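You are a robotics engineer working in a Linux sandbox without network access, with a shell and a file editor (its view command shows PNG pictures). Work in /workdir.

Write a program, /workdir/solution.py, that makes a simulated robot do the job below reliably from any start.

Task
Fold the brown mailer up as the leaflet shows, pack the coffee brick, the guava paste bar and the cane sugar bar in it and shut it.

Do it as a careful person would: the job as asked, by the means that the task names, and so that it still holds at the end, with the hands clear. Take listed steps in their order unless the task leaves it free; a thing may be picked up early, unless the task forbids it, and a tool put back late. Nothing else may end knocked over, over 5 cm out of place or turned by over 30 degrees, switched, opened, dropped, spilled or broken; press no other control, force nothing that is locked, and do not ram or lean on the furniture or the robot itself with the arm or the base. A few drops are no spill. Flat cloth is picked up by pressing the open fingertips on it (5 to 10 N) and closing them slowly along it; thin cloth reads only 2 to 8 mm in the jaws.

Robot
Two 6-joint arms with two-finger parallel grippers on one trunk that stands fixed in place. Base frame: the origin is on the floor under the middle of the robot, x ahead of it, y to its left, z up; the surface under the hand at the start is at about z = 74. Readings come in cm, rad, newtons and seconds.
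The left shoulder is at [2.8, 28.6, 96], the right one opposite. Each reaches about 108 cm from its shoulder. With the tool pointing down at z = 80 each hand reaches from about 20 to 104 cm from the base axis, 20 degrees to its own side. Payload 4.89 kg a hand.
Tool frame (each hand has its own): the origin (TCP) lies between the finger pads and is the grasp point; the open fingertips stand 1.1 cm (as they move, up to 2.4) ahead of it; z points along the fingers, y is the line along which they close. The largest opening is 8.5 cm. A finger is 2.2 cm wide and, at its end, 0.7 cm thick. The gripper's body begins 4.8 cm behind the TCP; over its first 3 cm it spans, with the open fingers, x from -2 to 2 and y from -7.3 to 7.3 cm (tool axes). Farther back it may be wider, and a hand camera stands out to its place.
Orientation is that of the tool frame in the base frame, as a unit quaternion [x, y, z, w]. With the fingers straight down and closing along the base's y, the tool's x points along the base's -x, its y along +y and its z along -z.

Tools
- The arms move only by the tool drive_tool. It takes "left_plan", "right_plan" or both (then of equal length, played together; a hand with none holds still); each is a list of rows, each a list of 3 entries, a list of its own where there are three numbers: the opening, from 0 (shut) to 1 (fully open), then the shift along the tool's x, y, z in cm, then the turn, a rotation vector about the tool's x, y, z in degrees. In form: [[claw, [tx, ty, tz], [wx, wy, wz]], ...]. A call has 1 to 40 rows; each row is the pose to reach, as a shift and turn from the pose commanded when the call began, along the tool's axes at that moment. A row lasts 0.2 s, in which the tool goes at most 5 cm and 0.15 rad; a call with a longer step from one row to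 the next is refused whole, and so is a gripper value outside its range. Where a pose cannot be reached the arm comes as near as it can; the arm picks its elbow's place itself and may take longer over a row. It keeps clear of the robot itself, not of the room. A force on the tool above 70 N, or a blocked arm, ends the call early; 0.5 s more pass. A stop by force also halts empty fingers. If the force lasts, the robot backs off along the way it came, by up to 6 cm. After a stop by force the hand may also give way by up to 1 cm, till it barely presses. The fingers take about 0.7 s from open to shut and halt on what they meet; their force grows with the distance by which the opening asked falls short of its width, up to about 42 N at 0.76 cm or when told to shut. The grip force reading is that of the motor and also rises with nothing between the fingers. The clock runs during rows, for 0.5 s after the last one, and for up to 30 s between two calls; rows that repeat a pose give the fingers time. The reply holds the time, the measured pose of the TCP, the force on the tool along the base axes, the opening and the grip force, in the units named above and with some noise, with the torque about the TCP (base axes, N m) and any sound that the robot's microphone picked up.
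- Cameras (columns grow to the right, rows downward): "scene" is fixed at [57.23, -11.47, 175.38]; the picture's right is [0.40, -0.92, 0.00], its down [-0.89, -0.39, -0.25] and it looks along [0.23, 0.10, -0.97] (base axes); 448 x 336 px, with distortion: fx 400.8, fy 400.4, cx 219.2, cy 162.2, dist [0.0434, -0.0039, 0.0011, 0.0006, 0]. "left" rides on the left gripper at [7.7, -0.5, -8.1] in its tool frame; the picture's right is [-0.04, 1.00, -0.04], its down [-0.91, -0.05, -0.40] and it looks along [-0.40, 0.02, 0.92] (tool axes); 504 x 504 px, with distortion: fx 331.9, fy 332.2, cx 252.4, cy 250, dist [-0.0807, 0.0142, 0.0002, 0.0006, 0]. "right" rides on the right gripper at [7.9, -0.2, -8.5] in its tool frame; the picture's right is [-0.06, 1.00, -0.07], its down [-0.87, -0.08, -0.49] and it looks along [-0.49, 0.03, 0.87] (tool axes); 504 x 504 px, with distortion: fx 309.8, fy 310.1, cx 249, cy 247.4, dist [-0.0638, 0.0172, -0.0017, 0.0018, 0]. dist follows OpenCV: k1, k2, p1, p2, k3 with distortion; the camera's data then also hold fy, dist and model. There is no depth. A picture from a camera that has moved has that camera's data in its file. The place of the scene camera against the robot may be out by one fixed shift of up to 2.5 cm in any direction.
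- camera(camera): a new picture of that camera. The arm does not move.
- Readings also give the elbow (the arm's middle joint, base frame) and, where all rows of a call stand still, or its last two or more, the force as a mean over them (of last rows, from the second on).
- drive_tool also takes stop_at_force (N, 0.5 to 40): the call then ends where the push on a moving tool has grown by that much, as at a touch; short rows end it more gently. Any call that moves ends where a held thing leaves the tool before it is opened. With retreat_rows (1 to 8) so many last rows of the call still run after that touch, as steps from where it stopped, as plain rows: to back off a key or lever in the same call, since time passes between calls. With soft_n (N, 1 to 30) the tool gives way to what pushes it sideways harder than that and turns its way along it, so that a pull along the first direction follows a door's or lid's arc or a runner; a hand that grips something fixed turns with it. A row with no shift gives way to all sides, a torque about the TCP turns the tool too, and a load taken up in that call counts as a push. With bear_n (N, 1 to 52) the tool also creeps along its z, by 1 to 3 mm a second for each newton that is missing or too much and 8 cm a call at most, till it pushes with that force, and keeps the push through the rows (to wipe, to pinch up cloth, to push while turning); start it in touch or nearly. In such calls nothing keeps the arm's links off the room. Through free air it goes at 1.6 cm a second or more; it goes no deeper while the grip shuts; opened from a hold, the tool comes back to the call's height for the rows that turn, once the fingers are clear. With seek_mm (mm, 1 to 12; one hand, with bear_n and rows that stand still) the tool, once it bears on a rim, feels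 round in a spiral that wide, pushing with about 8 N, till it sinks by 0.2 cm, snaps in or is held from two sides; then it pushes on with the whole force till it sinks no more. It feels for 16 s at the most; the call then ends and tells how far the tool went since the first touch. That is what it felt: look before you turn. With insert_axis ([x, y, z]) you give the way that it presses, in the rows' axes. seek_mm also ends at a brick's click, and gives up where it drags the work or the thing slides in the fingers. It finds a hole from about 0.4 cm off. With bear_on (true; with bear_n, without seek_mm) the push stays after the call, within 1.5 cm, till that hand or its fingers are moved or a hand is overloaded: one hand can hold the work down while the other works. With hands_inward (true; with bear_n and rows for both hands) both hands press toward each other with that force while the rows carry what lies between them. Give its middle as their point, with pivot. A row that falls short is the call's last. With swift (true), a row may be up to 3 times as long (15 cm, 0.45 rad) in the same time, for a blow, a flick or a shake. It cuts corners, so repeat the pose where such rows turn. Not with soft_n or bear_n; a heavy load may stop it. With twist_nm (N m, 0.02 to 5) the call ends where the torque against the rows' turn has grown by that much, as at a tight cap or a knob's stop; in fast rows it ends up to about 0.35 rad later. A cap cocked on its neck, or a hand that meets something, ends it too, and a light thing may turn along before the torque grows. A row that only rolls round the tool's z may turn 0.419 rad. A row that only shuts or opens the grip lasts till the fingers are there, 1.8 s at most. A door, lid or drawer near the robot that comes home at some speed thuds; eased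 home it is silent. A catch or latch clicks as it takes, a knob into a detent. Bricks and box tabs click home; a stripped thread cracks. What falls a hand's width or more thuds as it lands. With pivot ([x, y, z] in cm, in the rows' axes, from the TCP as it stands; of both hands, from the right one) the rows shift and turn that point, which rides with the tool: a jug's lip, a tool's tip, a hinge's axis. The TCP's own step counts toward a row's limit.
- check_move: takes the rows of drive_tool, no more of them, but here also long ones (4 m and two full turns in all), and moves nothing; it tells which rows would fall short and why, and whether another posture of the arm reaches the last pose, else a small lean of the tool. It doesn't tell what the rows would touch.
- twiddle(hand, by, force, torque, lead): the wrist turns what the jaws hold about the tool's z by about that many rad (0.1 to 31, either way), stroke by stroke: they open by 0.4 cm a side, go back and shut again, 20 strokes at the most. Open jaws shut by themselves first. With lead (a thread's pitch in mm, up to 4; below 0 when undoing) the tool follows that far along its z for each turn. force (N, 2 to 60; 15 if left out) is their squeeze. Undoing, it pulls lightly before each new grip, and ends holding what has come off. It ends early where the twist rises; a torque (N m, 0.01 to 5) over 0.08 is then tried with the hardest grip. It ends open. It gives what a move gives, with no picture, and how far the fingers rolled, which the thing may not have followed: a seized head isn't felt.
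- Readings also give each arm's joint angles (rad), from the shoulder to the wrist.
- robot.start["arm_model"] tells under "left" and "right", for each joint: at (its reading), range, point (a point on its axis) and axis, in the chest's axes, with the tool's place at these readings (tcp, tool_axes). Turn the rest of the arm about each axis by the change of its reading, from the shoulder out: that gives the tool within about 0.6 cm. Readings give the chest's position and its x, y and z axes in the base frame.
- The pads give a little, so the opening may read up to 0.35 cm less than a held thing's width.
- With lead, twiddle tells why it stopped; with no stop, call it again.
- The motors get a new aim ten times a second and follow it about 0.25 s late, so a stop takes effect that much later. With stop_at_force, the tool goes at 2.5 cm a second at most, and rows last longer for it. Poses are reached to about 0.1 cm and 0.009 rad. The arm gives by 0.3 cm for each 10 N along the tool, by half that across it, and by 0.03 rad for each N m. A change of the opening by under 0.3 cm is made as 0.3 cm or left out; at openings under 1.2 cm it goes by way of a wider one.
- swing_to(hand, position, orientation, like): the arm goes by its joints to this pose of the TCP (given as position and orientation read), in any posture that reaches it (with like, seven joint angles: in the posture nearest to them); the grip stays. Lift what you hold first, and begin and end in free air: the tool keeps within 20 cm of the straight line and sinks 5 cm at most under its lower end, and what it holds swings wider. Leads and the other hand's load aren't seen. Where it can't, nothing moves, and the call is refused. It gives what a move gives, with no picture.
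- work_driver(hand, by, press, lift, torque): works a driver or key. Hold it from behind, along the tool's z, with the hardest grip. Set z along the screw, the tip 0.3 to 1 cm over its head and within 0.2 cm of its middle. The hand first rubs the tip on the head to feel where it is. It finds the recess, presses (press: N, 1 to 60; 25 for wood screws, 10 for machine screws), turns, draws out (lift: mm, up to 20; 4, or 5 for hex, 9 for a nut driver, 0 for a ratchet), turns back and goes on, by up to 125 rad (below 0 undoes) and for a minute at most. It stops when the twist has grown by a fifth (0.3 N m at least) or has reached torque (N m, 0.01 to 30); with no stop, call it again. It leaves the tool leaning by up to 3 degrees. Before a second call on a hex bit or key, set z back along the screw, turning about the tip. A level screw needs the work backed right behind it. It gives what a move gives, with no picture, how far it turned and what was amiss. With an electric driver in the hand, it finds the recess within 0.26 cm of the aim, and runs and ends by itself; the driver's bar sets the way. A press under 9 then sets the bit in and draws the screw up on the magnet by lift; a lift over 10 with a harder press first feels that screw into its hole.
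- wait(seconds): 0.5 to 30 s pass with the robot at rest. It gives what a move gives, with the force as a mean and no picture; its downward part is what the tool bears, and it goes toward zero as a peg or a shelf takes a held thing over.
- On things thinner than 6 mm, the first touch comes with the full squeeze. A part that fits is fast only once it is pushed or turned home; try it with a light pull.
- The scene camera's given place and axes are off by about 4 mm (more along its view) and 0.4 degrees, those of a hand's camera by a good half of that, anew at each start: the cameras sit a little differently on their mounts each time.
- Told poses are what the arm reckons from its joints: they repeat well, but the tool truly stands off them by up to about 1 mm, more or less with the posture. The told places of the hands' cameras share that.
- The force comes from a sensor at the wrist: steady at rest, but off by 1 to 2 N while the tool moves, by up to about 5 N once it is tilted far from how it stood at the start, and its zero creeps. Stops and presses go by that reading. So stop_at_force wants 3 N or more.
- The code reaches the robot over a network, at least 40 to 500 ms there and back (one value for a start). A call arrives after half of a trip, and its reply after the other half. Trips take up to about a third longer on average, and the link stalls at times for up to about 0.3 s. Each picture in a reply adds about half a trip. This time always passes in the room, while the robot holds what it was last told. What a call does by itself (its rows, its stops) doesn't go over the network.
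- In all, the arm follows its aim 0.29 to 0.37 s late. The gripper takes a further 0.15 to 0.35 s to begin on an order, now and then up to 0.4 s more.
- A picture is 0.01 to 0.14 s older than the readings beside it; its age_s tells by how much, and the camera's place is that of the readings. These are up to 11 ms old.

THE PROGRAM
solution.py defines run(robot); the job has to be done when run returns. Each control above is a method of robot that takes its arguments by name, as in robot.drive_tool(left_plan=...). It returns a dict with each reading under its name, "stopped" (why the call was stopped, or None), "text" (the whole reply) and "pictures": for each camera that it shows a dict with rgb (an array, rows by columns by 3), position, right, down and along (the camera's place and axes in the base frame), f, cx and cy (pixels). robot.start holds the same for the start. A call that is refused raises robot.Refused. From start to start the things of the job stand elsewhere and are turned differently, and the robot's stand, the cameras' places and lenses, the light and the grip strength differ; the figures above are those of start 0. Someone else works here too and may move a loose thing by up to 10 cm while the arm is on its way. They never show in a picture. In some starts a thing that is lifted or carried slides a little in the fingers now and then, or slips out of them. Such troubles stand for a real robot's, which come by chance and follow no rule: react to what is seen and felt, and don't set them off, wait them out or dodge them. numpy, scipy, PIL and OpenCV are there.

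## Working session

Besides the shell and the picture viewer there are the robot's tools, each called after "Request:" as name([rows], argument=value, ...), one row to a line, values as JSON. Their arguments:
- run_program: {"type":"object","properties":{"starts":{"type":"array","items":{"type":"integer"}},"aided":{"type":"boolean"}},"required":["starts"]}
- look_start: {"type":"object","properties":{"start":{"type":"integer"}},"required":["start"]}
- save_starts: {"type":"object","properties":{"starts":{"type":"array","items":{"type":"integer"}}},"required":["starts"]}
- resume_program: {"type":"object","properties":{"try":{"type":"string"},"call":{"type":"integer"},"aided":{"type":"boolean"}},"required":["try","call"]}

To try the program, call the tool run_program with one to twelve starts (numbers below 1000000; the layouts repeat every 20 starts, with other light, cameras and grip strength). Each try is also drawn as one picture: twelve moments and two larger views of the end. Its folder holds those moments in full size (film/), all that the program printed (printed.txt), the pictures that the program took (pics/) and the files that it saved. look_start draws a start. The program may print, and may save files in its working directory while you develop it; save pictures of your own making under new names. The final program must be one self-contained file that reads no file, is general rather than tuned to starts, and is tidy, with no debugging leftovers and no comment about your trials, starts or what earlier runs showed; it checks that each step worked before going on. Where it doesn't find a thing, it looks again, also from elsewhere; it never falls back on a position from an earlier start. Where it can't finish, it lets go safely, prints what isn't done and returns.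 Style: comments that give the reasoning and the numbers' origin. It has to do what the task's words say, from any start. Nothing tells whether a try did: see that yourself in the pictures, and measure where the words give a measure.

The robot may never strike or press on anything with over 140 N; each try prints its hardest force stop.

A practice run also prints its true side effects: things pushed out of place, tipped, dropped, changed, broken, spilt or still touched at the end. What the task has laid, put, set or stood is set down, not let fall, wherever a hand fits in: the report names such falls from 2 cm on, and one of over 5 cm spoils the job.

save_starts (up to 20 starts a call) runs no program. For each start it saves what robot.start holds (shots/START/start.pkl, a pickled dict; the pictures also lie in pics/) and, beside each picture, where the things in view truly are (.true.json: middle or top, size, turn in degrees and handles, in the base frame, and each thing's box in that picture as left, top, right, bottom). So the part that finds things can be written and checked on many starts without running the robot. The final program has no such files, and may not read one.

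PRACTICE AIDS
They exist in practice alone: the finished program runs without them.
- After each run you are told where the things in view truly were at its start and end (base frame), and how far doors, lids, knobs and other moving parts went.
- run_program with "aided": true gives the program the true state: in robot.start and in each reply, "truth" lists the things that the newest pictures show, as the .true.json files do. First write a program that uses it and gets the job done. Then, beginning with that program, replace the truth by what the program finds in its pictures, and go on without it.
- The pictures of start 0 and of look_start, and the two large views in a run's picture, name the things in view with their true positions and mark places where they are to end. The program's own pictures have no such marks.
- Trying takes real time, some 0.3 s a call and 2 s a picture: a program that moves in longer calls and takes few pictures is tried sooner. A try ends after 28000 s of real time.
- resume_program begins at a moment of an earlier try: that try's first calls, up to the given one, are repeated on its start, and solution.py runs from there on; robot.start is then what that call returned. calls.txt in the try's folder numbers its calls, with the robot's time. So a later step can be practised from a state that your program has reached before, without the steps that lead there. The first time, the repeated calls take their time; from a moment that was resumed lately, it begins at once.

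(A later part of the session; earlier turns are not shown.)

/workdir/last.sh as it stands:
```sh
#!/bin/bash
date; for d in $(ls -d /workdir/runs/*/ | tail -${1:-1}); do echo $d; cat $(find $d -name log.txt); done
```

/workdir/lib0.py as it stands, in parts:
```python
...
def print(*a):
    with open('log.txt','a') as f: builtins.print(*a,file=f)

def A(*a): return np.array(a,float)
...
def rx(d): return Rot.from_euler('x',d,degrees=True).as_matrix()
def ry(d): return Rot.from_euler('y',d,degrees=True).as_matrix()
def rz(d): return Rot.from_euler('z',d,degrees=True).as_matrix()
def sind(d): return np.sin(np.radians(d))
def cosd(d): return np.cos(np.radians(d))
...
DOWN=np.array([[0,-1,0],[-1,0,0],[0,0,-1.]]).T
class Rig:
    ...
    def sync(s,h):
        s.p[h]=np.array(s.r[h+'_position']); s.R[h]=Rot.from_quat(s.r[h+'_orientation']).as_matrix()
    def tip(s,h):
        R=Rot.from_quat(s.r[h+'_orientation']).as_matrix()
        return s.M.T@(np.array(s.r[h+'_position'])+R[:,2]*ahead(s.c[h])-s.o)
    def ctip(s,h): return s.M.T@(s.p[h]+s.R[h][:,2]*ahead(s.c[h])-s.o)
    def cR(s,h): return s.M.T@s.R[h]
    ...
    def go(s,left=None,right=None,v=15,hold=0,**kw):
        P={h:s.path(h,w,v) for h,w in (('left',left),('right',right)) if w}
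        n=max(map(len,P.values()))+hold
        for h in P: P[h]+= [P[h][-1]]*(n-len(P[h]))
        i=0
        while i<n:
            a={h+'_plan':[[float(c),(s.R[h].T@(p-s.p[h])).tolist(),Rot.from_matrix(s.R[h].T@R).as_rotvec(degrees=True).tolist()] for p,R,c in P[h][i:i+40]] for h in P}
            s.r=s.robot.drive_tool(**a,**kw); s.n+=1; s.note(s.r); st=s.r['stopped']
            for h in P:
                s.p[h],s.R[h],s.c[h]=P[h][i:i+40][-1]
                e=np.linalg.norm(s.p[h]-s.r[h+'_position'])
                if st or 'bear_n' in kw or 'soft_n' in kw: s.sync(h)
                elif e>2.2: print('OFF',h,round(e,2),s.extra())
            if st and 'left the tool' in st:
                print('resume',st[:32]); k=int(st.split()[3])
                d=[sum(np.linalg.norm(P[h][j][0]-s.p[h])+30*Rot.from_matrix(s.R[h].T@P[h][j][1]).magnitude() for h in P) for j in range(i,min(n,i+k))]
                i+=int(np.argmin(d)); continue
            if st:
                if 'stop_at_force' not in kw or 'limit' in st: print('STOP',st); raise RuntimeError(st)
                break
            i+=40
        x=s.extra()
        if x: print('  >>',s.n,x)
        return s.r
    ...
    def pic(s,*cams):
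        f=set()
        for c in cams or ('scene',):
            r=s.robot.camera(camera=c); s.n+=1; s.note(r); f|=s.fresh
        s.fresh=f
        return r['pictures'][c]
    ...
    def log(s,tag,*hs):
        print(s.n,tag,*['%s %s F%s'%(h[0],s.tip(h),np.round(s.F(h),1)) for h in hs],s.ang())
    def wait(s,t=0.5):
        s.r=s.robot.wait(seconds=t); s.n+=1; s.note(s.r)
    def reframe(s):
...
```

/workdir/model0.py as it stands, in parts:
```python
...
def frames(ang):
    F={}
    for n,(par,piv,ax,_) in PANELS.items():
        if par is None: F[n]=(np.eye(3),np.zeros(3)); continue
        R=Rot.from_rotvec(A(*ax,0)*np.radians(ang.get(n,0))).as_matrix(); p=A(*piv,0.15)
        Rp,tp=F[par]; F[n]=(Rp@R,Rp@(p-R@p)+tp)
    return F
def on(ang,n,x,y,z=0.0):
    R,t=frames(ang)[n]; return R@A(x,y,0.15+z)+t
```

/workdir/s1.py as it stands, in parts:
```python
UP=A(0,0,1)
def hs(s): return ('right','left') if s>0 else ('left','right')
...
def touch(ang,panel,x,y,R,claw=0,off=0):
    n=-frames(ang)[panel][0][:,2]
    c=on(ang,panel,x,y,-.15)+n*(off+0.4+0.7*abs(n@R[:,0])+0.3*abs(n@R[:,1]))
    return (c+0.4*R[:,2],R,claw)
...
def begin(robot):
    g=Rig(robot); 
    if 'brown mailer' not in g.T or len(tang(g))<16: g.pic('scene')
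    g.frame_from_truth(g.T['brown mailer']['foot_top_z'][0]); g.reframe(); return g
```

```bash
cd /workdir && cat > s2.py <<'E'
def bear(g,h,N,d=-UP,on=True):
    ax=(g.cR(h).T@d).tolist(); t0=g.r['t']
    kw=dict(bear_on=True) if on else {}
    g.go(**{h:[(None,)]},hold=6,bear_n=N,insert_axis=ax,**kw); g.log('bear',h)
def reach_of(R,n): return 0.4+0.7*abs(n@R[:,0])+0.3*abs(n@R[:,1])-0.4*n@R[:,2]
def corner(g,h,d,N,zmin):
    F0=g.F(h); t0=g.ctip(h)
    for k in range(14):
        F=g.F(h)-F0; t=g.ctip(h); fz=F[2]; fh=-F@d-0.4*max(fz,0)
        low=t[2]<=zmin+1e-6
        print('   ',np.round(t-t0,2),np.round([fz,fh],1))
        if (low or 1<fz) and fz<6 and abs(fh-N)<1.5: break
        dz=min(np.clip((3-fz)*0.03+0.1*(fz<0.7),-0.15,0.2),t[2]-zmin)
        dh=np.clip((N-fh)*0.025+0.1*(fh<1.5),-0.1,0.4) if low or fz>0.7 else 0
        g.go(**{h:[(t+d*dh-UP*dz,)]})
    g.log('corner',h)
def backscoop(g,s=1):
    w,h=hs(s); t='R' if s>0 else 'L'
    RH=rz(20*s)@ry(-45*s)@DOWN
    n=A(s*sind(19),cosd(19),0); RW=lambda a:rz(-19*s)@rx(10-min(a,20))@ry(35*s)@DOWN; R=RW(0)
    e=A(10.2*s,20.23,0); p=e+n*(reach_of(R,-n)+0.4); z=reach_of(R,-UP)
    g.go(**{h:[((-5*s,0,15),RH,0),((3.3*s,0,1.0),)],w:[((20*s,10,22),R,0),(p+UP*6,)]},v=22)
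    g.pic(w,h)
    g.go(**{w:[(p+UP*(z+.6),),(p+UP*(z+.2),)]})
    bear(g,h,35)
    corner(g,w,-n,9,z-0.3)
    t0=g.ctip(w); arc=lambda a:on(dict(back=a),'wing'+t,e[0],e[1],0.1)-n*0+n*reach_of(RW(a),-n)+UP*reach_of(RW(a),-UP)
    for a0,a1 in((2,12),(15,24),(27,36),(40,68)):
        g.go(**{w:[(t0+arc(a)-arc(0),RW(a)) for a in np.linspace(a0,a1,int((a1-a0)/3)+2)]},v=8); g.log('lift%d'%a1,w)
    g.go(**{w:[(t0+arc(a)-arc(0)+n*(68-a)/30,RW(a)) for a in range(64,29,-4)]},v=12); g.log('rel',w,h); g.pic('scene'); g.reframe()
def flaphold(g,s):
    w,h=hs(s)
    g.go(**{h:[(g.ctip(h)+UP*2,),((-14*s,-1,5),),((-16*s,0,4),ry(-20*s)@rz(-90*s)@DOWN,0.9),((-16*s,0,0.9),)]},v=22)
    bear(g,h,25); g.reframe()
def backwall(g,s=1):
    w,h=hs(s); flaphold(g,s)
    def wp(a,out=0,off=0):
        R=ry(s*np.interp(a,(60,130),(55,30)))@DOWN; T=dict(back=a); m=-frames(T)['back'][0][:,2]; ax=-R[:,2]
        k=max(0,-(ax@m)/abs(ax[0]))
        return (touch(T,'tuck',s*5.5,23.2,R,off=off+k*1.6)[0]+A(s*out,0,0),R,0)
    g.go(**{w:[wp(20,9),wp(12,9,0.3),wp(12,5,0.3),wp(12,0,0.3)]},v=12); g.log('under',w)
    for a0,a1 in((15,50),(55,100),(105,150),(153,164)):
        g.go(**{w:[wp(a) for a in np.linspace(a0,a1,int((a1-a0)/6)+2)]},v=15); g.log('back%d'%a1,w,h)
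    g.wait(1)
    g.go(**{w:[wp(a) for a in range(160,74,-7)]+[wp(75,14)]},v=20); g.log('rel',w,h); g.reframe()
def frontwall(g,s=1):
    w,h=hs(s); RH=rx(10)@ry(-35*s)@DOWN; RW=lambda a:rx(min(a*1.5,35))@DOWN
    n=A(0,-1,0); p=A(2*s,-11.68-1.5,0)
    g.go(**{h:[((-16*s,-1,5),),((-10*s,-2,5),RH,0),((2*s,0,4),),((2*s,0,1),)],w:[((20*s,-8,16),DOWN,0.85),(p+A(6*s,-3,8),),(p+UP*5,)]},v=22)
    g.pic(w)
    g.go(**{w:[(p+UP*.6,),(p+UP*.2,)]})
    bear(g,h,35); corner(g,w,-n,12,-0.3)
    t0=g.ctip(w); arc=lambda a:on(dict(front=a),'front',0,-11.68,0.1)+RW(a)@A(0.7,0,0.4)+0.4*A(0,-cosd(min(a*1.5,35)-14),-sind(min(a*1.5,35)-14))
    for a0,a1 in((2,20),(25,60)):
        g.go(**{w:[(t0+arc(a)-arc(0),RW(a)) for a in np.linspace(a0,a1,8)]},v=5); g.log('lift%d'%a1,w)
    g.go(**{w:[(g.ctip(w)+A(0,-3,-1.5),),((0,-14,1.2),rx(45)@DOWN)]},v=10); g.log('rel',w,h)
    flaphold(g,s)
    def wp(a):
        tl=np.interp(a,(90,140),(45,20)); R=rx(tl)@DOWN
        return touch(dict(front=a),'front',0,-10.3,R,0.85,off=np.tan(np.radians(max(0,90-tl-a)))*1.2)
    g.go(**{w:[wp(a) for a in range(35,136,8)]},v=12); g.log('f135',w,h)
    g.go(**{w:[wp(a) for a in range(140,165,4)]},v=4); g.wait(1); g.log('f164',w,h)
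    g.go(**{w:[wp(a) for a in range(160,69,-10)]},v=20); g.log('rel',w,h)
    g.go(**{w:[((20*s,-12,12),DOWN,0)],h:[((-18*s,0,6),),((-20*s,-4,12),DOWN)]},v=22); g.pic('scene'); g.log('walls'); g.reframe()
E
cat > e1.py <<'E'
def run(robot):
    g=begin(robot); backscoop(g); backwall(g); frontwall(g)
E
sed -i "s/elif e>2.2: print('OFF',h,round(e,2),s.extra())/elif e>2.2: print('OFF',h,round(e,2),s.extra()); raise RuntimeError('off')/" lib0.py
cat lib0.py model0.py s1.py s2.py e1.py > solution.py
```

```text
(no output)
```

Request:
run_program(starts=[14], aided=true)

```text
start 14: the program ran to its end; ended at 96 s after 51 calls; force stops 0; side effects: none; picture: runs/026_start14/film.png
truly, at the start (base frame, cm): brown mailer middle [68.0, 2.1, 73.2], turned -95.0 degrees; coffee brick middle [85.0, 18.3, 74.0], turned 41.0 degrees; brown mailer inside top [68.4, 2.0, 73.4], turned -95.0 degrees; guava paste bar middle [83.6, -21.0, 73.9], turned 179.0 degrees; cane sugar bar middle [73.4, -32.5, 74.0], turned 46.0 degrees; brown mailer left front ear middle [60.8, 14.0, 73.2], turned to -0.0 degrees (shut 90.0, open 0.0); brown mailer left inner wall middle [69.7, 21.7, 73.2], turned to -0.0 degrees (shut 90.0, open 0.0); brown mailer left wall top middle [69.4, 18.2, 73.2], turned to -0.0 degrees (shut 90.0, open 0.0); brown mailer left outer wall middle [69.1, 14.6, 73.2], turned to -0.0 degrees (shut 90.0, open 0.0); brown mailer front wall middle [59.6, 2.8, 73.2], turned to 0.0 degrees (shut 90.0, open 0.0); brown mailer left back ear middle [77.2, 12.5, 73.2], turned to 0.0 degrees (shut 90.0, open 0.0); brown mailer right inner wall middle [66.2, -17.5, 73.2], turned to -0.0 degrees (shut 90.0, open 0.0); brown mailer right front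 ear middle [58.7, -8.4, 73.2], turned to -0.0 degrees (shut 90.0, open 0.0); brown mailer right wall top middle [66.5, -14.1, 73.2], turned to -0.0 degrees (shut 90.0, open 0.0); brown mailer right outer wall middle [66.8, -10.5, 73.2], turned to -0.0 degrees (shut 90.0, open 0.0); brown mailer back wall middle [76.3, 1.3, 73.2], turned to -0.0 degrees (shut 90.0, open 0.0)
truly, at the end (base frame, cm): brown mailer middle [67.2, 2.7, 73.2], turned -98.0 degrees; coffee brick middle [84.7, 18.7, 74.0], turned 36.0 degrees; brown mailer inside top [67.6, 2.6, 73.4], turned -98.0 degrees; guava paste bar middle [83.6, -21.0, 73.9], turned 179.0 degrees; cane sugar bar middle [73.4, -32.5, 74.0], turned 46.0 degrees; brown mailer left front ear middle [62.8, 14.6, 76.2], turned to -10.3 degrees (shut 90.0, open 0.0); brown mailer left inner wall middle [69.9, 22.2, 73.2], turned to 0.3 degrees (shut 90.0, open 0.0); brown mailer left wall top middle [69.4, 18.7, 73.2], turned to -0.3 degrees (shut 90.0, open 0.0); brown mailer left lid wing middle [75.7, 12.1, 84.5], turned to -18.2 degrees (shut 90.0, open 0.0); brown mailer left outer wall middle [68.9, 15.2, 73.2], turned to 0.0 degrees (shut 90.0, open 0.0); brown mailer right front ear middle [59.8, -7.6, 76.2], turned to -10.3 degrees (shut 90.0, open 0.0); brown mailer left back ear middle [74.6, 13.0, 76.2], turned to -1.1 degrees (shut 90.0, open 0.0); brown mailer right inner wall middle [64.6, -16.8, 73.3], turned to 0.3 degrees (shut 90.0, open 0.0); brown mailer right wall top middle [65.1, -13.4, 73.2], turned to 0.2 degrees (shut 90.0, open 0.0); brown mailer right outer wall middle [65.5, -9.8, 73.2], turned to 0.0 degrees (shut 90.0, open 0.0); brown mailer right lid wing middle [72.2, -8.7, 84.5], turned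 to -0.2 degrees (shut 90.0, open 0.0)
truly, parts that move: brown mailer left front ear turns from 90 (shut) to 0 (open) degrees: -0 at the start, -27 to 3.6 on the way, -10.3 at the end; brown mailer left inner wall turns from 90 (shut) to 0 (open) degrees: -0 at the start, -0 to 0.9 on the way, 0.3 at the end; brown mailer left wall top turns from 90 (shut) to 0 (open) degrees: -0 at the start, -0.6 to 1.8 on the way, -0.3 at the end; brown mailer left outer wall turns from 90 (shut) to 0 (open) degrees: -0 at the start, -0 to 3.9 on the way, 0 at the end; brown mailer front wall turns from 90 (shut) to 0 (open) degrees: 0 at the start, 0 to 148.9 on the way, 81.9 at the end; brown mailer left back ear turns from 90 (shut) to 0 (open) degrees: 0 at the start, -6.9 to 1.2 on the way, -1.1 at the end; brown mailer right inner wall turns from 90 (shut) to 0 (open) degrees: -0 at the start, -0 to 0.3 on the way, 0.3 at the end; brown mailer right front ear turns from 90 (shut) to 0 (open) degrees: -0 at the start, -27 to 0.3 on the way, -10.3 at the end
```

```bash
cd /workdir && ./last.sh
```

```text
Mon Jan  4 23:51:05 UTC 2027
/workdir/runs/026_start14/
6 bear l 3.32 -0.01 0.61 F 0.5 -4.4 26.2 M[0.1 0.  0.1] y-95 t0
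    [0. 0. 0.] [0. 0.]
    [-0.    0.   -0.19] [ 0.3 -0.7]
    [-0.    0.   -0.37] [ 3.9 -3.3]
    [-0.13 -0.38 -0.35] [ 3.  -0.6]
    [-0.24 -0.7  -0.35] [1.9 5.4]
    [-0.27 -0.78 -0.38] [3.1 8.2]
11 corner r 10.59 21.28 0.41 F 2.4 10.9 4.2 
12 lift12 r 10.58 20.86 3.38 F 2.5 11.0 1.3 back=6.6 lid=8.5 wingR=5.9
13 lift24 r 10.55 19.68 6.38 F 3.8 6.8 2.0 back=15.5 lid=13.9 wingR=11.5
14 lift36 r 10.51 18.02 9.06 F 2.3 5.7 1.2 back=26.7 lid=14.6 wingR=12.4
15 lift68 r 10.39 11.25 14.14 F 0.7 0.5 0.5 back=5.6 lid=-1 wingR=-0.7
16 rel r 10.81 19.67 8.23 F 0.5 -0.6 0.8 l 3.32 0.00 0.61 F 0.9 -5.4 34.2 tuck=0.8
19 bear l -15.85 0.04 0.29 F 5.2 -1.5 23.4 back=6.2 M[-0.1 -0.   0.1] y-95 t0
20 under r 5.89 23.80 1.65 F 14.5 13.6 1.7 M[-0.7  0.7  0.1] y-92 t0
21 back50 r 5.51 18.57 12.79 F 7.3 8.4 5.6 l -16.15 -0.13 0.22 F -6.5 -7.5 23.7 back=37.3 lid=14.5 tuck=-4.1 outerL=3.9 fearL=3.6 bearL=1.2 M[-0.7  0.5  0.8] y-92 t4
22 back100 r 5.29 3.26 17.86 F 1.6 2.2 0.5 l -16.11 -0.12 0.24 F -5.2 -7.1 24.7 back=98.4 lid=8.8 tuck=-1.4 topL=1.8 innerL=0.9 fearL=2.3 bearL=-5.2 wingL=-3.2 M[-0.6  0.3  1.5] y-93 t6
23 back150 r 5.34 -9.95 9.77 F 1.0 1.0 1.6 l -16.00 -0.05 0.23 F -2.2 -6.0 24.4 lid=15.7 outerL=0 topL=-0.6 fearL=0.2 wingL=-18.2 M[-0.1 -1.5  0.1] y-100 t0
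24 back164 r 5.30 -11.99 5.72 F 0.2 1.4 3.5 l -16.01 -0.05 0.23 F -2.0 -5.6 24.6 lid=35.1 tuck=0.5 bearL=-6.5
26 rel r 19.19 11.40 16.91 F -0.2 -0.0 1.4 l -16.01 -0.04 0.22 F -2.9 -6.1 23.8 back=78.3 lid=16.2 bearR=-1.1 bearL=-1.1 M[-0.1 -1.5  0.1] y-99 t0
resume stopped in row 3 (left hand): th
31 bear l 2.00 -0.01 0.48 F 1.0 -4.5 25.9 M[0.  0.  0.1] y-99 t0
    [0. 0. 0.] [0. 0.]
    [ 0.    0.   -0.19] [-0.1  0.2]
    [ 0.    0.   -0.38] [0.1 0.1]
    [ 0.   0.  -0.5] [0.3 0.7]
    [ 0.    0.38 -0.5 ] [-0.6  0.5]
    [ 0.    0.77 -0.5 ] [1.6 6.5]
    [ 0.    0.91 -0.5 ] [2.6 8.5]
    [ 0.    0.99 -0.5 ] [ 2.1 10.6]
38 corner r 2.08 -12.69 -0.22 F 1.1 -11.1 3.4 M[-0.   0.1  0.1] y-99 t0
39 lift20 r 2.09 -11.87 1.40 F 1.2 -8.7 -0.2 front=19.2 back=77.4 M[-0.   0.3  0.1] y-99 t0
40 lift60 r 2.07 -8.90 4.58 F 1.7 -7.5 -1.9 front=59.9
41 rel r 0.07 -14.09 1.23 F 1.2 0.7 2.2 l 1.92 0.22 0.49 F 0.8 -0.5 33.3 front=27
43 bear l -15.97 -0.02 0.29 F 3.5 -1.9 23.5 M[-0.2  0.1  0.1] y-99 t0
44 f135 r 0.09 -2.43 4.33 F -0.1 -2.9 1.7 l -15.78 -0.01 0.29 F 2.5 -1.2 24.1 front=127.3 M[-0.1  0.4  0.1] y-98 t0
46 f164 r -0.11 -0.44 2.70 F -0.1 -9.5 17.8 l -15.74 0.03 0.29 F 3.5 -0.9 25.3 front=148.9 back=76.8 fearR=-27 fearL=-27 M[-0.1  0.7  0.1] y-97 t0
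resume stopped in row 5 (right hand): t
48 rel r 0.05 -7.75 4.30 F 0.5 0.4 2.6 l -15.73 0.04 0.28 F 3.7 -0.9 25.6 front=81.9 fearR=-10.3 fearL=-10.3 M[-0.1  0.7  0.1] y-98 t0
resume stopped in row 3 (left hand): th
51 walls innerL=0.3 M[-0.3  0.6  0.1] y-98 t0
```

```bash
cd /workdir
sed -n '/^def side/,$p' runs/016_start17/solution.py; cat runs/016_start17/log.txt | tail -22
```

```text
def side(g,s):
    w,h=hs(s); t='R' if s>0 else 'L'
    R0=rz(90*s)@DOWN
    g.go(**{w:[((24.7*s,0,10),R0,0),((24.7*s,0,0.6),),((24.5*s,0,0.2),)]},v=20)
    g.pic(w)
    press(g,w,-UP,4,0.15)
    press(g,w,A(-s,0,0),9,0.4); g.reframe()
    dx=s*g.ctip(w)[0]-(22.85+1.1); print('dx',dx)
    def wp(o,tp,u,tl,pre=0,tw=90):
        ch={'outer'+t:o,'top'+t:tp*0.6 if tp<25 else tp-10,'inner'+t:min(10,tp*0.4)}
        e=on(ch,'inner'+t,s*(22.85+pre),0,0)*A(s,1,1); al=max(o+tp,90-tl)
        q=e-u*A(cosd(al),0,sind(al))+0.4*A(sind(al),0,-cosd(al))
        return ((q+0.7*A(cosd(tl),0,-sind(tl))-0.4*A(sind(tl),0,cosd(tl)))*A(s,1,1),ry(s*tl)@rz(tw*s)@DOWN,0)
    g.go(**{w:[wp(0,a,-0.15,0,dx) for a in(3,6,9,12)]},v=4); g.log('lift12',w)
    g.go(**{w:[wp(0,12+a,-0.15,a*3,dx) for a in(2,4,6,8,10)]},v=4); g.log('lift22',w)
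    g.go(**{w:[wp(0,22+a*9,-0.15+a*.6,30,dx) for a in np.linspace(.2,1,5)]},v=4); g.log('lift31',w)
    g.go(**{w:[wp(0,31+a*9,0.45+a*.6,30,dx*(1-a)) for a in np.linspace(.2,1,5)]},v=4); g.log('lift40',w)
    for a0,a1 in((5,30),(35,60),(65,88)):
        g.go(**{w:[wp(a,40,1.05+a/90,np.interp(a,(40,90),(30,20))) for a in np.linspace(a0,a1,6)]},v=8); g.log('outer%d'%a1,w)
    g.pic(h,'scene')
def roll(g,s):
    w,h=hs(s); t='R' if s>0 else 'L'
    def wp(p,op=1):
        ch={'outer'+t:90,'top'+t:min(90,p-12),'inner'+t:p-min(90,p-12)}
        c=on(ch,'inner'+t,s*21.0,0,-.15); tl=np.interp(p,(90,170),(20,0))
        gap=op*min(6,(9.5-s*c[0])/cosd(tl)+max(0,90-p)/20)
        return (c+gap/2*A(s*cosd(tl),0,-sind(tl)),ry(s*tl)@DOWN,gap/8.5)
    g.go(**{w:[wp(p,0) for p in(45,55,62)]},v=5); g.log('p62',w)
    g.go(**{w:[wp(62,o) for o in np.linspace(0,1,10)]},v=5); g.log('open',w)
    p0=62
    for p1 in(90,120,140,155,165,172,180):
        g.go(**{w:[wp(p) for p in np.linspace(p0,p1,8)]},v=5); g.log('p%d gap %.2f grip %.1f'%(p1,g.r[w+'_finger_gap'],g.r[w+'_grasp_force']),w); p0=p1
    g.pic(h)
    g.go(**{w:[(None,None,0.03)]},hold=3); g.log('squeeze gap %.2f'%g.r[w+'_finger_gap'],w)
    g.go(**{w:[(None,None,0.4)]},hold=3); g.log('opened',w)
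    g.pic(h,'scene')
def begin(robot):
    g=Rig(robot); 
    if 'brown mailer' not in g.T or len(tang(g))<16: g.pic('scene')
    g.frame_from_truth(g.T['brown mailer']['foot_top_z'][0]); g.reframe(); return g
def run(robot):
    g=begin(robot)
    side(g,1); roll(g,1)
7 press r 24.51 -0.01 -0.05 F 0.7 0.8 4.5 front=65.1 back=62.1 lid=1.1 bearR=72.3 topL=-0.7 fearL=-0.7 bearL=-0.9 M[0.  0.  0.2] y-82 t0
12 press r 24.17 0.02 -0.03 F 9.9 -0.6 4.2 
dx -0.12074605211574152
13 lift12 r 24.06 0.01 1.27 F 10.9 0.8 1.0 topR=5.3 innerR=5.5
14 lift22 r 23.47 0.07 1.98 F 11.9 -0.1 1.7 topR=10.1 innerR=11.2 M[-0.1  0.   0.2] y-82 t0
15 lift31 r 23.10 0.12 2.68 F 20.6 -1.0 7.0 topR=11.3 innerR=16.8
16 lift40 r 22.43 0.14 3.38 F 23.9 -0.0 13.1 topR=2 innerR=34.5 fearR=72.7 M[-0.3  0.   0.2] y-82 t0
17 outer30 r 17.79 0.00 7.77 F 2.5 0.1 -1.7 outerR=24.3 topR=10.5 innerR=42
18 outer60 r 12.65 -0.04 10.41 F 2.2 0.1 -0.1 outerR=52.1 topR=11.7 innerR=45.5
19 outer88 r 7.43 0.01 10.29 F 2.1 -0.1 0.9 front=64 back=60 outerR=78.6 topR=12.3 innerR=48.4 fearR=83.6 bearR=83
22 p62 r 4.99 -0.05 9.36 F 2.1 1.4 0.9 outerR=90.7 innerR=50 fearR=90.7 bearR=90.6
23 open r 7.75 -0.01 8.28 F 1.1 -0.3 0.8 outerR=89.7 innerR=53.6 fearR=89.3 bearR=89.3
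24 p90 gap 5.72 grip 0.4 r 6.85 0.00 5.96 F 1.6 -0.2 0.7 outerR=91.3 topR=13.2 innerR=80.2 fearR=92.3 bearR=92
25 p120 gap 4.88 grip 0.3 r 7.11 -0.02 4.00 F 0.9 1.1 0.9 outerR=89.1 topR=12.3 innerR=111.9 fearR=89 bearR=89
26 p140 gap 3.95 grip 1.2 r 7.50 -0.00 3.01 F -2.5 0.2 0.6 topR=9.7 innerR=130.2 M[-0.2  0.1  0.2] y-82 t0
27 p155 gap 3.00 grip 3.5 r 7.92 0.03 2.66 F -5.3 2.2 1.8 outerR=90.3 topR=19 innerR=132.3 fearR=89.7 bearR=89.7
resume stopped in row 8 (right hand): t
29 p165 gap 2.27 grip 2.1 r 8.35 0.03 2.34 F -1.8 -0.3 2.3 topR=34.6 innerR=126.2 M[0.  0.1 0.2] y-82 t0
30 p172 gap 1.85 grip 5.2 r 8.61 0.01 2.22 F -2.3 -0.3 0.6 topR=42.5 innerR=124.4 M[0.1 0.1 0.2] y-82 t0
31 p180 gap 1.20 grip 4.0 r 8.98 0.00 2.14 F -1.8 -0.3 0.2 topR=53.8 innerR=121.8
33 squeeze gap 0.93 r 9.04 0.02 2.15 F -0.3 0.3 0.3 topR=59.3 innerR=120.3
34 opened r 9.07 -0.05 2.19 F -0.3 0.2 0.5 outerR=89.5 topR=47.3 innerR=115.5
```

```bash
cd /workdir && python3 - <<'E'
s=open('s2.py').read()
a=s.index("    corner(g,w,-n,9,z-0.3)"); b=s.index("def flaphold")
s=s[:a]+'''    F0=g.F(w); corner(g,w,-n,8,z-0.3)
    t0=g.ctip(w); arc=lambda a:on(dict(back=a),'wing'+t,e[0],e[1]+.4,0.25-a/140)-RW(a)@A(0.7,0,-0.4)
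    g.go(**{w:[(t0+arc(a)-arc(0),RW(a)) for a in [1,2,3,4.5,6]+list(np.arange(8,53,2.))]},v=8,bear_n=float(8+F0@n),insert_axis=(g.cR(w).T@-n).tolist()); g.log('lift52',w)
    t0=g.ctip(w)-arc(52)+arc(0)
    g.go(**{w:[(t0+arc(a)-arc(0)-A(0,cosd(a),sind(a))*(.15+(a-52)/50),RW(a)) for a in range(55,71,3)]},v=8); g.log('lift70',w)
    g.go(**{w:[(t0+arc(a)-arc(0)+n*(60-a)/20,RW(a)) for a in range(64,29,-4)]},v=12); g.log('rel',w,h); g.pic('scene'); g.reframe()
'''+s[b:]
s=s.replace("rx(10-min(a,20))","rx(10-min(3*a,18))")
a=s.index("def backwall"); b=s.index("def frontwall")
s=s[:a]+'''def overbend(g,w,wp,a0,a1):
    g.go(**{w:[wp(a) for a in np.linspace(a0,a1,7)]},v=4); a=a1
    for k in range(4):
        dz=g.tip(w)[2]-wp(a1)[0][2]; g.log('over %.0f dz %.2f'%(a,dz),w)
        if dz<0.07: break
        a+=dz/0.085; g.go(**{w:[wp(a)]},v=3)
def backwall(g,s=1):
    w,h=hs(s); flaphold(g,s)
    def wp(a,out=0,off=0):
        R=ry(s*np.interp(a,(60,125),(55,20)))@rz(-90*s)@DOWN; T=dict(back=a); m=-frames(T)['back'][0][:,2]; ax=-R[:,2]
        k=max(0,-(ax@m)/abs(ax[0]))
        return (touch(T,'tuck',s*5.5,23.2,R,off=off+k*1.6)[0]+A(s*out,0,0),R,0)
    u=lambda o:(A(s*(6.5+o),23,1.4),wp(0)[1],0)
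    g.go(**{w:[(u(7)[0]+UP*6,u(7)[1]),(u(4)[0]+UP*2,),u(2.5),u(0)]},v=12); g.log('under',w)
    for a0,a1 in((20,50),(55,125)):
        g.go(**{w:[wp(a) for a in np.linspace(a0,a1,int((a1-a0)/6)+2)]},v=15); g.log('back%d'%a1,w,h)
    R=rx(-15)@rz(-90*s)@DOWN; ch=lambda a:dict(back=a,lid=3); wb=lambda a:touch(dict(back=a),'back',0,10.4,R)
    g.go(**{w:[touch(ch(125),'lid',4*s,21,R),touch(ch(128),'lid',0,12,R),wb(130)]},v=10); g.log('slid',w)
    overbend(g,w,wb,130,158); g.pic('scene'); g.log('peak')
    g.go(**{w:[wb(a) for a in(150,140,130)]+[touch(ch(128),'lid',0,12,R),touch(ch(125),'lid',4*s,21,R)]+[wp(a) for a in range(125,74,-7)]+[wp(75,14)]},v=15); g.log('rel',w,h); g.pic('scene'); g.reframe()
'''+s[b:]
a=s.index("    def wp(a):\n        tl="); b=s.index("    g.go(**{w:[((20*s,-12,12)")
s=s[:a]+'''    def wp(a):
        tl=np.interp(a,(70,130),(45,8)); R=rx(tl)@DOWN
        return touch(dict(front=a),'front',0,-10.4,R,0.85,off=np.tan(np.radians(max(0,90-tl-a)))*1.2)
    g.go(**{w:[wp(a) for a in range(35,132,8)]},v=12); g.log('f131',w,h)
    overbend(g,w,wp,131,158)
    g.go(**{w:[wp(a) for a in range(150,69,-10)]},v=20); g.log('rel',w,h)
'''+s[b:]
open('s2.py','w').write(s)
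E
cat lib0.py model0.py s1.py s2.py e1.py > solution.py
```

```text
(no output)
```

Request:
run_program(starts=[14], aided=true)

```text
start 14: the program ran to its end; ended at 104 s after 56 calls; force stops 0; side effects: none; picture: runs/027_start14/film.png
truly, at the start (base frame, cm): brown mailer middle [68.0, 2.1, 73.2], turned -95.0 degrees; coffee brick middle [85.0, 18.3, 74.0], turned 41.0 degrees; brown mailer inside top [68.4, 2.0, 73.4], turned -95.0 degrees; guava paste bar middle [83.6, -21.0, 73.9], turned 179.0 degrees; cane sugar bar middle [73.4, -32.5, 74.0], turned 46.0 degrees; brown mailer left front ear middle [60.8, 14.0, 73.2], turned to -0.0 degrees (shut 90.0, open 0.0); brown mailer left inner wall middle [69.7, 21.7, 73.2], turned to -0.0 degrees (shut 90.0, open 0.0); brown mailer left wall top middle [69.4, 18.2, 73.2], turned to -0.0 degrees (shut 90.0, open 0.0); brown mailer left outer wall middle [69.1, 14.6, 73.2], turned to -0.0 degrees (shut 90.0, open 0.0); brown mailer front wall middle [59.6, 2.8, 73.2], turned to 0.0 degrees (shut 90.0, open 0.0); brown mailer left back ear middle [77.2, 12.5, 73.2], turned to 0.0 degrees (shut 90.0, open 0.0); brown mailer right inner wall middle [66.2, -17.5, 73.2], turned to -0.0 degrees (shut 90.0, open 0.0); brown mailer right front ear middle [58.7, -8.4, 73.2], turned to -0.0 degrees (shut 90.0, open 0.0); brown mailer right wall top middle [66.5, -14.1, 73.2], turned to -0.0 degrees (shut 90.0, open 0.0); brown mailer right outer wall middle [66.8, -10.5, 73.2], turned to -0.0 degrees (shut 90.0, open 0.0); brown mailer back wall middle [76.3, 1.3, 73.2], turned to -0.0 degrees (shut 90.0, open 0.0)
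truly, at the end (base frame, cm): brown mailer middle [68.9, 2.7, 73.2], turned -93.0 degrees; coffee brick middle [85.0, 18.3, 74.0], turned 41.0 degrees; brown mailer inside top [69.3, 2.6, 73.4], turned -93.0 degrees; guava paste bar middle [83.6, -21.0, 73.9], turned 179.0 degrees; cane sugar bar middle [73.4, -32.5, 74.0], turned 46.0 degrees; brown mailer left front ear middle [63.3, 14.1, 76.2], turned to -20.8 degrees (shut 90.0, open 0.0); brown mailer left inner wall middle [70.0, 22.3, 73.2], turned to 0.2 degrees (shut 90.0, open 0.0); brown mailer left wall top middle [69.8, 18.8, 73.2], turned to -0.2 degrees (shut 90.0, open 0.0); brown mailer left outer wall middle [69.6, 15.2, 73.2], turned to 0.0 degrees (shut 90.0, open 0.0); brown mailer right front ear middle [62.1, -8.1, 76.2], turned to -20.8 degrees (shut 90.0, open 0.0); brown mailer right inner wall middle [67.8, -17.0, 73.2], turned to 0.0 degrees (shut 90.0, open 0.0); brown mailer right wall top middle [68.0, -13.5, 73.2], turned to 0.0 degrees (shut 90.0, open 0.0); brown mailer left back ear middle [77.8, 13.4, 73.2], turned to 0.0 degrees (shut 90.0, open 0.0); brown mailer right outer wall middle [68.2, -9.9, 73.2], turned to 0.0 degrees (shut 90.0, open 0.0); brown mailer front wall middle [63.5, 3.0, 76.4], turned to 85.3 degrees (shut 90.0, open 0.0); brown mailer left lid wing middle [86.1, 12.3, 73.2], turned to -0.0 degrees (shut 90.0, open 0.0)
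truly, parts that move: brown mailer left front ear turns from 90 (shut) to 0 (open) degrees: -0 at the start, -43.4 to -0 on the way, -20.8 at the end; brown mailer left inner wall turns from 90 (shut) to 0 (open) degrees: -0 at the start, -0 to 0.5 on the way, 0.2 at the end; brown mailer left wall top turns from 90 (shut) to 0 (open) degrees: -0 at the start, -0.5 to -0 on the way, -0.2 at the end; brown mailer left outer wall turns from 90 (shut) to 0 (open) degrees: -0 at the start, -0.1 to 0.1 on the way, 0 at the end; brown mailer front wall turns from 90 (shut) to 0 (open) degrees: 0 at the start, 0 to 154.2 on the way, 85.3 at the end; brown mailer left back ear turns from 90 (shut) to 0 (open) degrees: 0 at the start, 0 to 0 on the way, 0 at the end; brown mailer right inner wall turns from 90 (shut) to 0 (open) degrees: -0 at the start, -0 to -0 on the way, 0 at the end; brown mailer right front ear turns from 90 (shut) to 0 (open) degrees: -0 at the start, -43.4 to -0 on the way, -20.8 at the end
```

```bash
cd /workdir && ./last.sh | grep -v "^    "
```

```text
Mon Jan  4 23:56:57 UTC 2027
/workdir/runs/027_start14/
6 bear l 3.36 -0.04 0.60 F 0.6 -4.6 26.0 M[0.  0.  0.1] y-95 t0
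15 corner r 10.58 21.24 0.42 F 2.4 8.5 3.7 
16 lift52 r 9.74 13.03 12.55 F 1.1 0.8 0.8 
17 lift70 r 9.75 8.80 14.35 F 0.9 0.4 0.2 
18 rel r 10.16 17.86 8.65 F -0.1 -0.0 1.1 l 3.34 -0.02 0.60 F 0.5 -4.3 33.9 
21 bear l -15.93 0.10 0.30 F 3.2 -1.6 23.4 
22 under r 6.39 22.98 1.34 F 0.7 -0.3 0.7 
23 back50 r 5.18 18.20 12.51 F 1.6 0.2 0.8 l -15.93 0.13 0.30 F 3.2 -1.8 24.4 
24 back125 r 5.42 -4.41 15.17 F 0.5 0.4 1.1 l -15.93 0.13 0.30 F 2.9 -1.5 24.6 
25 slid r 0.03 2.25 4.29 F -0.2 -0.9 0.6 
26 over 158 dz 0.02 r -0.00 0.42 2.29 F -0.4 0.3 0.6 
27 peak 
28 rel r 19.22 11.25 16.90 F 0.2 -0.1 0.7 l -15.93 0.13 0.29 F 2.0 -2.0 24.9 
resume stopped in row 3 (left hand): th
34 bear l 2.02 0.04 0.49 F -0.4 -5.3 25.4 M[ 0.  -0.1  0.1] y-95 t0
41 corner r 1.98 -12.67 -0.05 F -0.2 -12.1 5.6 M[0.  0.  0.1] y-95 t0
42 lift20 r 1.97 -11.93 1.46 F 1.0 -9.8 0.1 front=17.5 M[-0.   0.3  0.1] y-95 t0
43 lift60 r 1.95 -9.01 5.01 F 2.2 -14.3 4.2 front=58.7
resume stopped in row 4 (right hand): t
45 rel r -0.01 -14.00 1.19 F 0.6 1.6 1.9 l 1.97 0.28 0.49 F 0.4 1.6 34.7 front=26.2
47 bear l -15.92 -0.01 0.35 F 3.6 -2.1 23.8 M[-0.3  0.1  0.1] y-95 t0
48 f131 r 0.03 -2.44 4.41 F 0.1 -3.3 2.4 l -15.64 0.04 0.34 F 2.9 -2.6 24.7 front=130.2 M[-0.   0.3  0.1] y-94 t0
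49 over 158 dz 0.89 r -0.21 -0.77 3.28 F -0.5 -12.3 17.7 front=143.6 fearR=-11.1 fearL=-11.1 M[-0.1  0.9  0.1] y-93 t0
50 over 168 dz 0.26 r -0.24 -0.35 2.65 F 0.8 -15.1 27.2 front=148.5 fearR=-23.2 fearL=-23.2
51 over 172 dz -0.14 r -0.18 -0.08 2.25 F 1.3 -8.9 24.9 front=154.2 fearR=-43.4 fearL=-43.4
resume stopped in row 3 (right hand): t
53 rel r -0.01 -7.78 4.48 F 1.2 0.5 1.9 l -15.62 0.07 0.31 F 5.8 -1.3 25.2 front=85.4 fearR=-20.8 fearL=-20.8
resume stopped in row 3 (left hand): th
56 walls M[-0.4  0.8  0.1] y-93 t0
```

```bash
cd /workdir && ./last.sh | grep "^    " | head -10; cat > e1.py <<'E'
def run(robot):
    g=begin(robot); s=1; w,h=hs(s); t='R'
    RH=rz(20*s)@ry(-45*s)@DOWN; n=A(s*sind(19),cosd(19),0); e=A(10.2*s,20.23,0)
    g.go(**{h:[((-5*s,0,15),RH,0),((3.3*s,0,1.0),)],w:[((20*s,10,22),rz(-19*s)@ry(35*s)@DOWN,0),(e+n*2+UP*4,)]},v=22)
    g.pic(w); bear(g,h,35)
    for N,b0,b1,ty,br in((8,10,-8,35,1),(8,0,0,35,1),(8,0,-15,35,1),(6,0,-15,35,0),(6,0,0,35,0),(6,10,-8,35,0),(4,0,-15,35,0),(6,0,-15,20,0),(6,0,0,20,0)):
        RW=lambda a:rz(-19*s)@rx(np.interp(a,(0,6),(b0,b1)))@ry(ty*s)@DOWN; R=RW(0)
        p=e+n*(reach_of(R,-n)+0.3); z=reach_of(R,-UP)
        g.go(**{w:[(p+n+UP*(z+.6),R),(p+UP*(z+.15),)]})
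        print('---',N,b0,b1,ty,br)
        F0=g.F(w); corner(g,w,-n,N,z-0.3)
        t0=g.ctip(w); arc=lambda a:on(dict(back=a),'wing'+t,e[0],e[1]+.4,0.25-a/140)-RW(a)@A(0.7,0,-0.4)
        kw=dict(bear_n=float(N+F0@n),insert_axis=(g.cR(w).T@-n).tolist()) if br else {}
        try: g.go(**{w:[(t0+arc(a)-arc(0),RW(a)) for a in [0]*6*br+[.5,1,2,3,4.5,6,8,10,12,14]]},v=8,**kw)
        except RuntimeError: g.sync(w)
        g.log('lift',w); print(F0,t0+arc(14)-arc(0))
        g.go(**{w:[(t0+arc(3)-arc(0)+n*.5,)]}); g.log('rel')
E
cat lib0.py model0.py s1.py s2.py e1.py > solution.py
```

```text
    [0. 0. 0.] [0. 0.]
    [-0.    0.   -0.19] [-0.  -0.5]
    [-0.    0.   -0.38] [ 3.9 -1.3]
    [-0.11 -0.31 -0.35] [2.9 0.5]
    [-0.2  -0.58 -0.36] [2.7 2. ]
    [-0.25 -0.73 -0.37] [3.9 5.1]
    [-0.27 -0.79 -0.34] [ 2.2 10.2]
    [-0.26 -0.74 -0.36] [4.2 5.5]
    [-0.28 -0.8  -0.33] [ 2.  10.7]
    [-0.25 -0.74 -0.36] [2.4 6.9]
```

Request:
run_program(starts=[14], aided=true)

```text
start 14: the program ran to its end; ended at 94 s after 69 calls; force stops 0; side effects: gift box is still touched; picture: runs/028_start14/film.png
truly, at the start (base frame, cm): brown mailer middle [68.0, 2.1, 73.2], turned -95.0 degrees; coffee brick middle [85.0, 18.3, 74.0], turned 41.0 degrees; brown mailer inside top [68.4, 2.0, 73.4], turned -95.0 degrees; guava paste bar middle [83.6, -21.0, 73.9], turned 179.0 degrees; cane sugar bar middle [73.4, -32.5, 74.0], turned 46.0 degrees; brown mailer left front ear middle [60.8, 14.0, 73.2], turned to -0.0 degrees (shut 90.0, open 0.0); brown mailer left inner wall middle [69.7, 21.7, 73.2], turned to -0.0 degrees (shut 90.0, open 0.0); brown mailer left wall top middle [69.4, 18.2, 73.2], turned to -0.0 degrees (shut 90.0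, open 0.0); brown mailer left outer wall middle [69.1, 14.6, 73.2], turned to -0.0 degrees (shut 90.0, open 0.0); brown mailer front wall middle [59.6, 2.8, 73.2], turned to 0.0 degrees (shut 90.0, open 0.0); brown mailer left back ear middle [77.2, 12.5, 73.2], turned to 0.0 degrees (shut 90.0, open 0.0); brown mailer right inner wall middle [66.2, -17.5, 73.2], turned to -0.0 degrees (shut 90.0, open 0.0); brown mailer right front ear middle [58.7, -8.4, 73.2], turned to -0.0 degrees (shut 90.0, open 0.0); brown mailer right wall top middle [66.5, -14.1, 73.2], turned to -0.0 degrees (shut 90.0, open 0.0); brown mailer right outer wall middle [66.8, -10.5, 73.2], turned to -0.0 degrees (shut 90.0, open 0.0); brown mailer back wall middle [76.3, 1.3, 73.2], turned to -0.0 degrees (shut 90.0, open 0.0)
truly, at the end (base frame, cm): brown mailer middle [68.0, 2.1, 73.2], turned -95.0 degrees; coffee brick middle [85.0, 18.3, 74.0], turned 41.0 degrees; brown mailer inside top [68.4, 2.0, 73.4], turned -95.0 degrees; guava paste bar middle [83.6, -21.0, 73.9], turned 179.0 degrees; cane sugar bar middle [73.4, -32.5, 74.0], turned 46.0 degrees; brown mailer right lid wing middle [83.5, -10.0, 73.3], turned to 1.1 degrees (shut 90.0, open 0.0); brown mailer front wall middle [59.7, 2.9, 73.2], turned to 0.1 degrees (shut 90.0, open 0.0); brown mailer back wall middle [76.4, 1.3, 73.2], turned to 0.0 degrees (shut 90.0, open 0.0); brown mailer right outer wall middle [66.8, -10.5, 73.2], turned to 0.0 degrees (shut 90.0, open 0.0); brown mailer tuck flap middle [92.4, -0.2, 73.2], turned to 0.2 degrees (shut 90.0, open 0.0); brown mailer right front ear middle [58.7, -8.4, 73.2], turned to 0.0 degrees (shut 90.0, open 0.0); brown mailer lid middle [84.6, 0.5, 73.2], turned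 to -0.1 degrees (shut 90.0, open 0.0); brown mailer right back ear middle [75.2, -9.9, 73.2], turned to 0.0 degrees (shut 90.0, open 0.0); brown mailer left outer wall middle [69.2, 14.6, 73.2], turned to 0.0 degrees (shut 90.0, open 0.0); brown mailer right wall top middle [66.5, -14.0, 73.2], turned to -0.0 degrees (shut 90.0, open 0.0); brown mailer left front ear middle [60.8, 14.0, 73.2], turned to -0.0 degrees (shut 90.0, open 0.0)
truly, parts that move: brown mailer left front ear turns from 90 (shut) to 0 (open) degrees: -0 at the start, -0 to -0 on the way, -0 at the end; brown mailer left inner wall turns from 90 (shut) to 0 (open) degrees: -0 at the start, -0 to -0 on the way, -0 at the end; brown mailer left wall top turns from 90 (shut) to 0 (open) degrees: -0 at the start, -0 to -0 on the way, -0 at the end; brown mailer left outer wall turns from 90 (shut) to 0 (open) degrees: -0 at the start, -0 to -0 on the way, 0 at the end; brown mailer front wall turns from 90 (shut) to 0 (open) degrees: 0 at the start, 0 to 0.1 on the way, 0.1 at the end; brown mailer left back ear turns from 90 (shut) to 0 (open) degrees: 0 at the start, 0 to 0 on the way, 0 at the end; brown mailer right inner wall turns from 90 (shut) to 0 (open) degrees: -0 at the start, -0 to -0 on the way, -0 at the end; brown mailer right front ear turns from 90 (shut) to 0 (open) degrees: -0 at the start, -0 to -0 on the way, 0 at the end
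```

```bash
cd /workdir && ./last.sh | grep -v "^    " | cut -c1-200
```

```text
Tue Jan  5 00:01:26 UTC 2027
/workdir/runs/028_start14/
4 bear l 3.35 -0.03 0.61 F 0.2 -4.6 26.5 M[0.1 0.  0.1] y-95 t0
--- 8 10 -8 35 1
10 corner r 10.60 21.26 0.42 F 3.8 8.6 3.4 M[0.  0.  0.1] y-95 t0
11 lift r 10.60 20.84 3.55 F 1.8 4.2 0.2 back=8.9 lid=6.2 wingR=5.8
[0.05 0.61 1.1 ] [10.42 20.37  3.69]
12 rel back=1.9 lid=2 wingR=2.2
--- 8 0 0 35 1
18 corner r 10.52 21.32 0.20 F 0.7 10.1 2.6 back=0 lid=0.1 wingR=1.1
19 lift r 10.50 20.83 3.69 F 1.8 5.4 1.1 back=8.7 lid=6.8 wingR=6.4
[1.06 0.5  0.5 ] [10.48 20.54  3.66]
20 rel back=-0 lid=0.2 wingR=1.3
--- 8 0 -15 35 1
24 corner r 10.59 21.26 0.24 F 2.3 7.7 2.6 
25 lift r 10.62 20.80 3.38 F -0.2 3.3 -0.5 back=9.1 lid=6.2 wingR=6
[0.56 0.45 0.3 ] [10.5  20.6   3.62]
26 rel back=0.2 lid=-0.4 wingR=0.8
--- 6 0 -15 35 0
31 corner r 10.56 21.29 0.23 F 1.9 6.8 3.0 
32 lift r 10.54 20.72 3.63 F 0.8 8.9 0.7 back=8.5 lid=8.5 wingR=7.3
[ 1.23 -0.29  1.8 ] [10.46 20.48  3.44]
33 rel back=0 lid=-0 wingR=1.2
--- 6 0 0 35 0
38 corner r 10.54 21.30 0.22 F 1.7 7.8 3.2 
39 lift r 10.55 20.81 3.77 F 3.4 8.4 0.9 back=8.3 lid=8 wingR=6.8
[-0.03  1.4   0.8 ] [10.48 20.55  3.64]
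40 rel back=0 lid=-0 wingR=1.2
--- 6 10 -8 35 0
46 corner r 10.55 21.27 0.42 F 2.3 8.1 3.4 
47 lift r 10.53 20.73 3.76 F 2.5 8.0 0.8 back=8.7 lid=8.1 wingR=7.6
[0.54 0.65 0.9 ] [10.46 20.49  3.6 ]
48 rel back=0 lid=-0 wingR=1.2
--- 4 0 -15 35 0
53 corner r 10.57 21.29 0.22 F 2.2 5.7 2.9 
54 lift r 10.54 20.77 3.54 F 0.8 6.8 1.1 back=8.8 lid=7.4 wingR=7.2
[0.16 0.42 1.1 ] [10.49 20.57  3.45]
55 rel back=0.1 lid=-0.1 wingR=1.1
--- 6 0 -15 20 0
60 corner r 10.53 21.29 0.09 F 2.6 7.3 3.2 
61 lift r 10.54 20.77 3.43 F 1.3 8.1 0.6 back=8.5 lid=8 wingR=7
[0.35 0.53 1.  ] [10.46 20.5   3.35]
62 rel back=0 lid=-0 wingR=1.1
--- 6 0 0 20 0
67 corner r 10.54 21.30 0.12 F 2.0 6.2 3.1 
68 lift r 10.56 20.83 3.62 F 1.2 10.2 1.0 back=8 lid=8.3 wingR=6.7
[0.37 0.33 1.4 ] [10.49 20.58  3.5 ]
69 rel back=0 lid=-0.1 wingR=1.1
```

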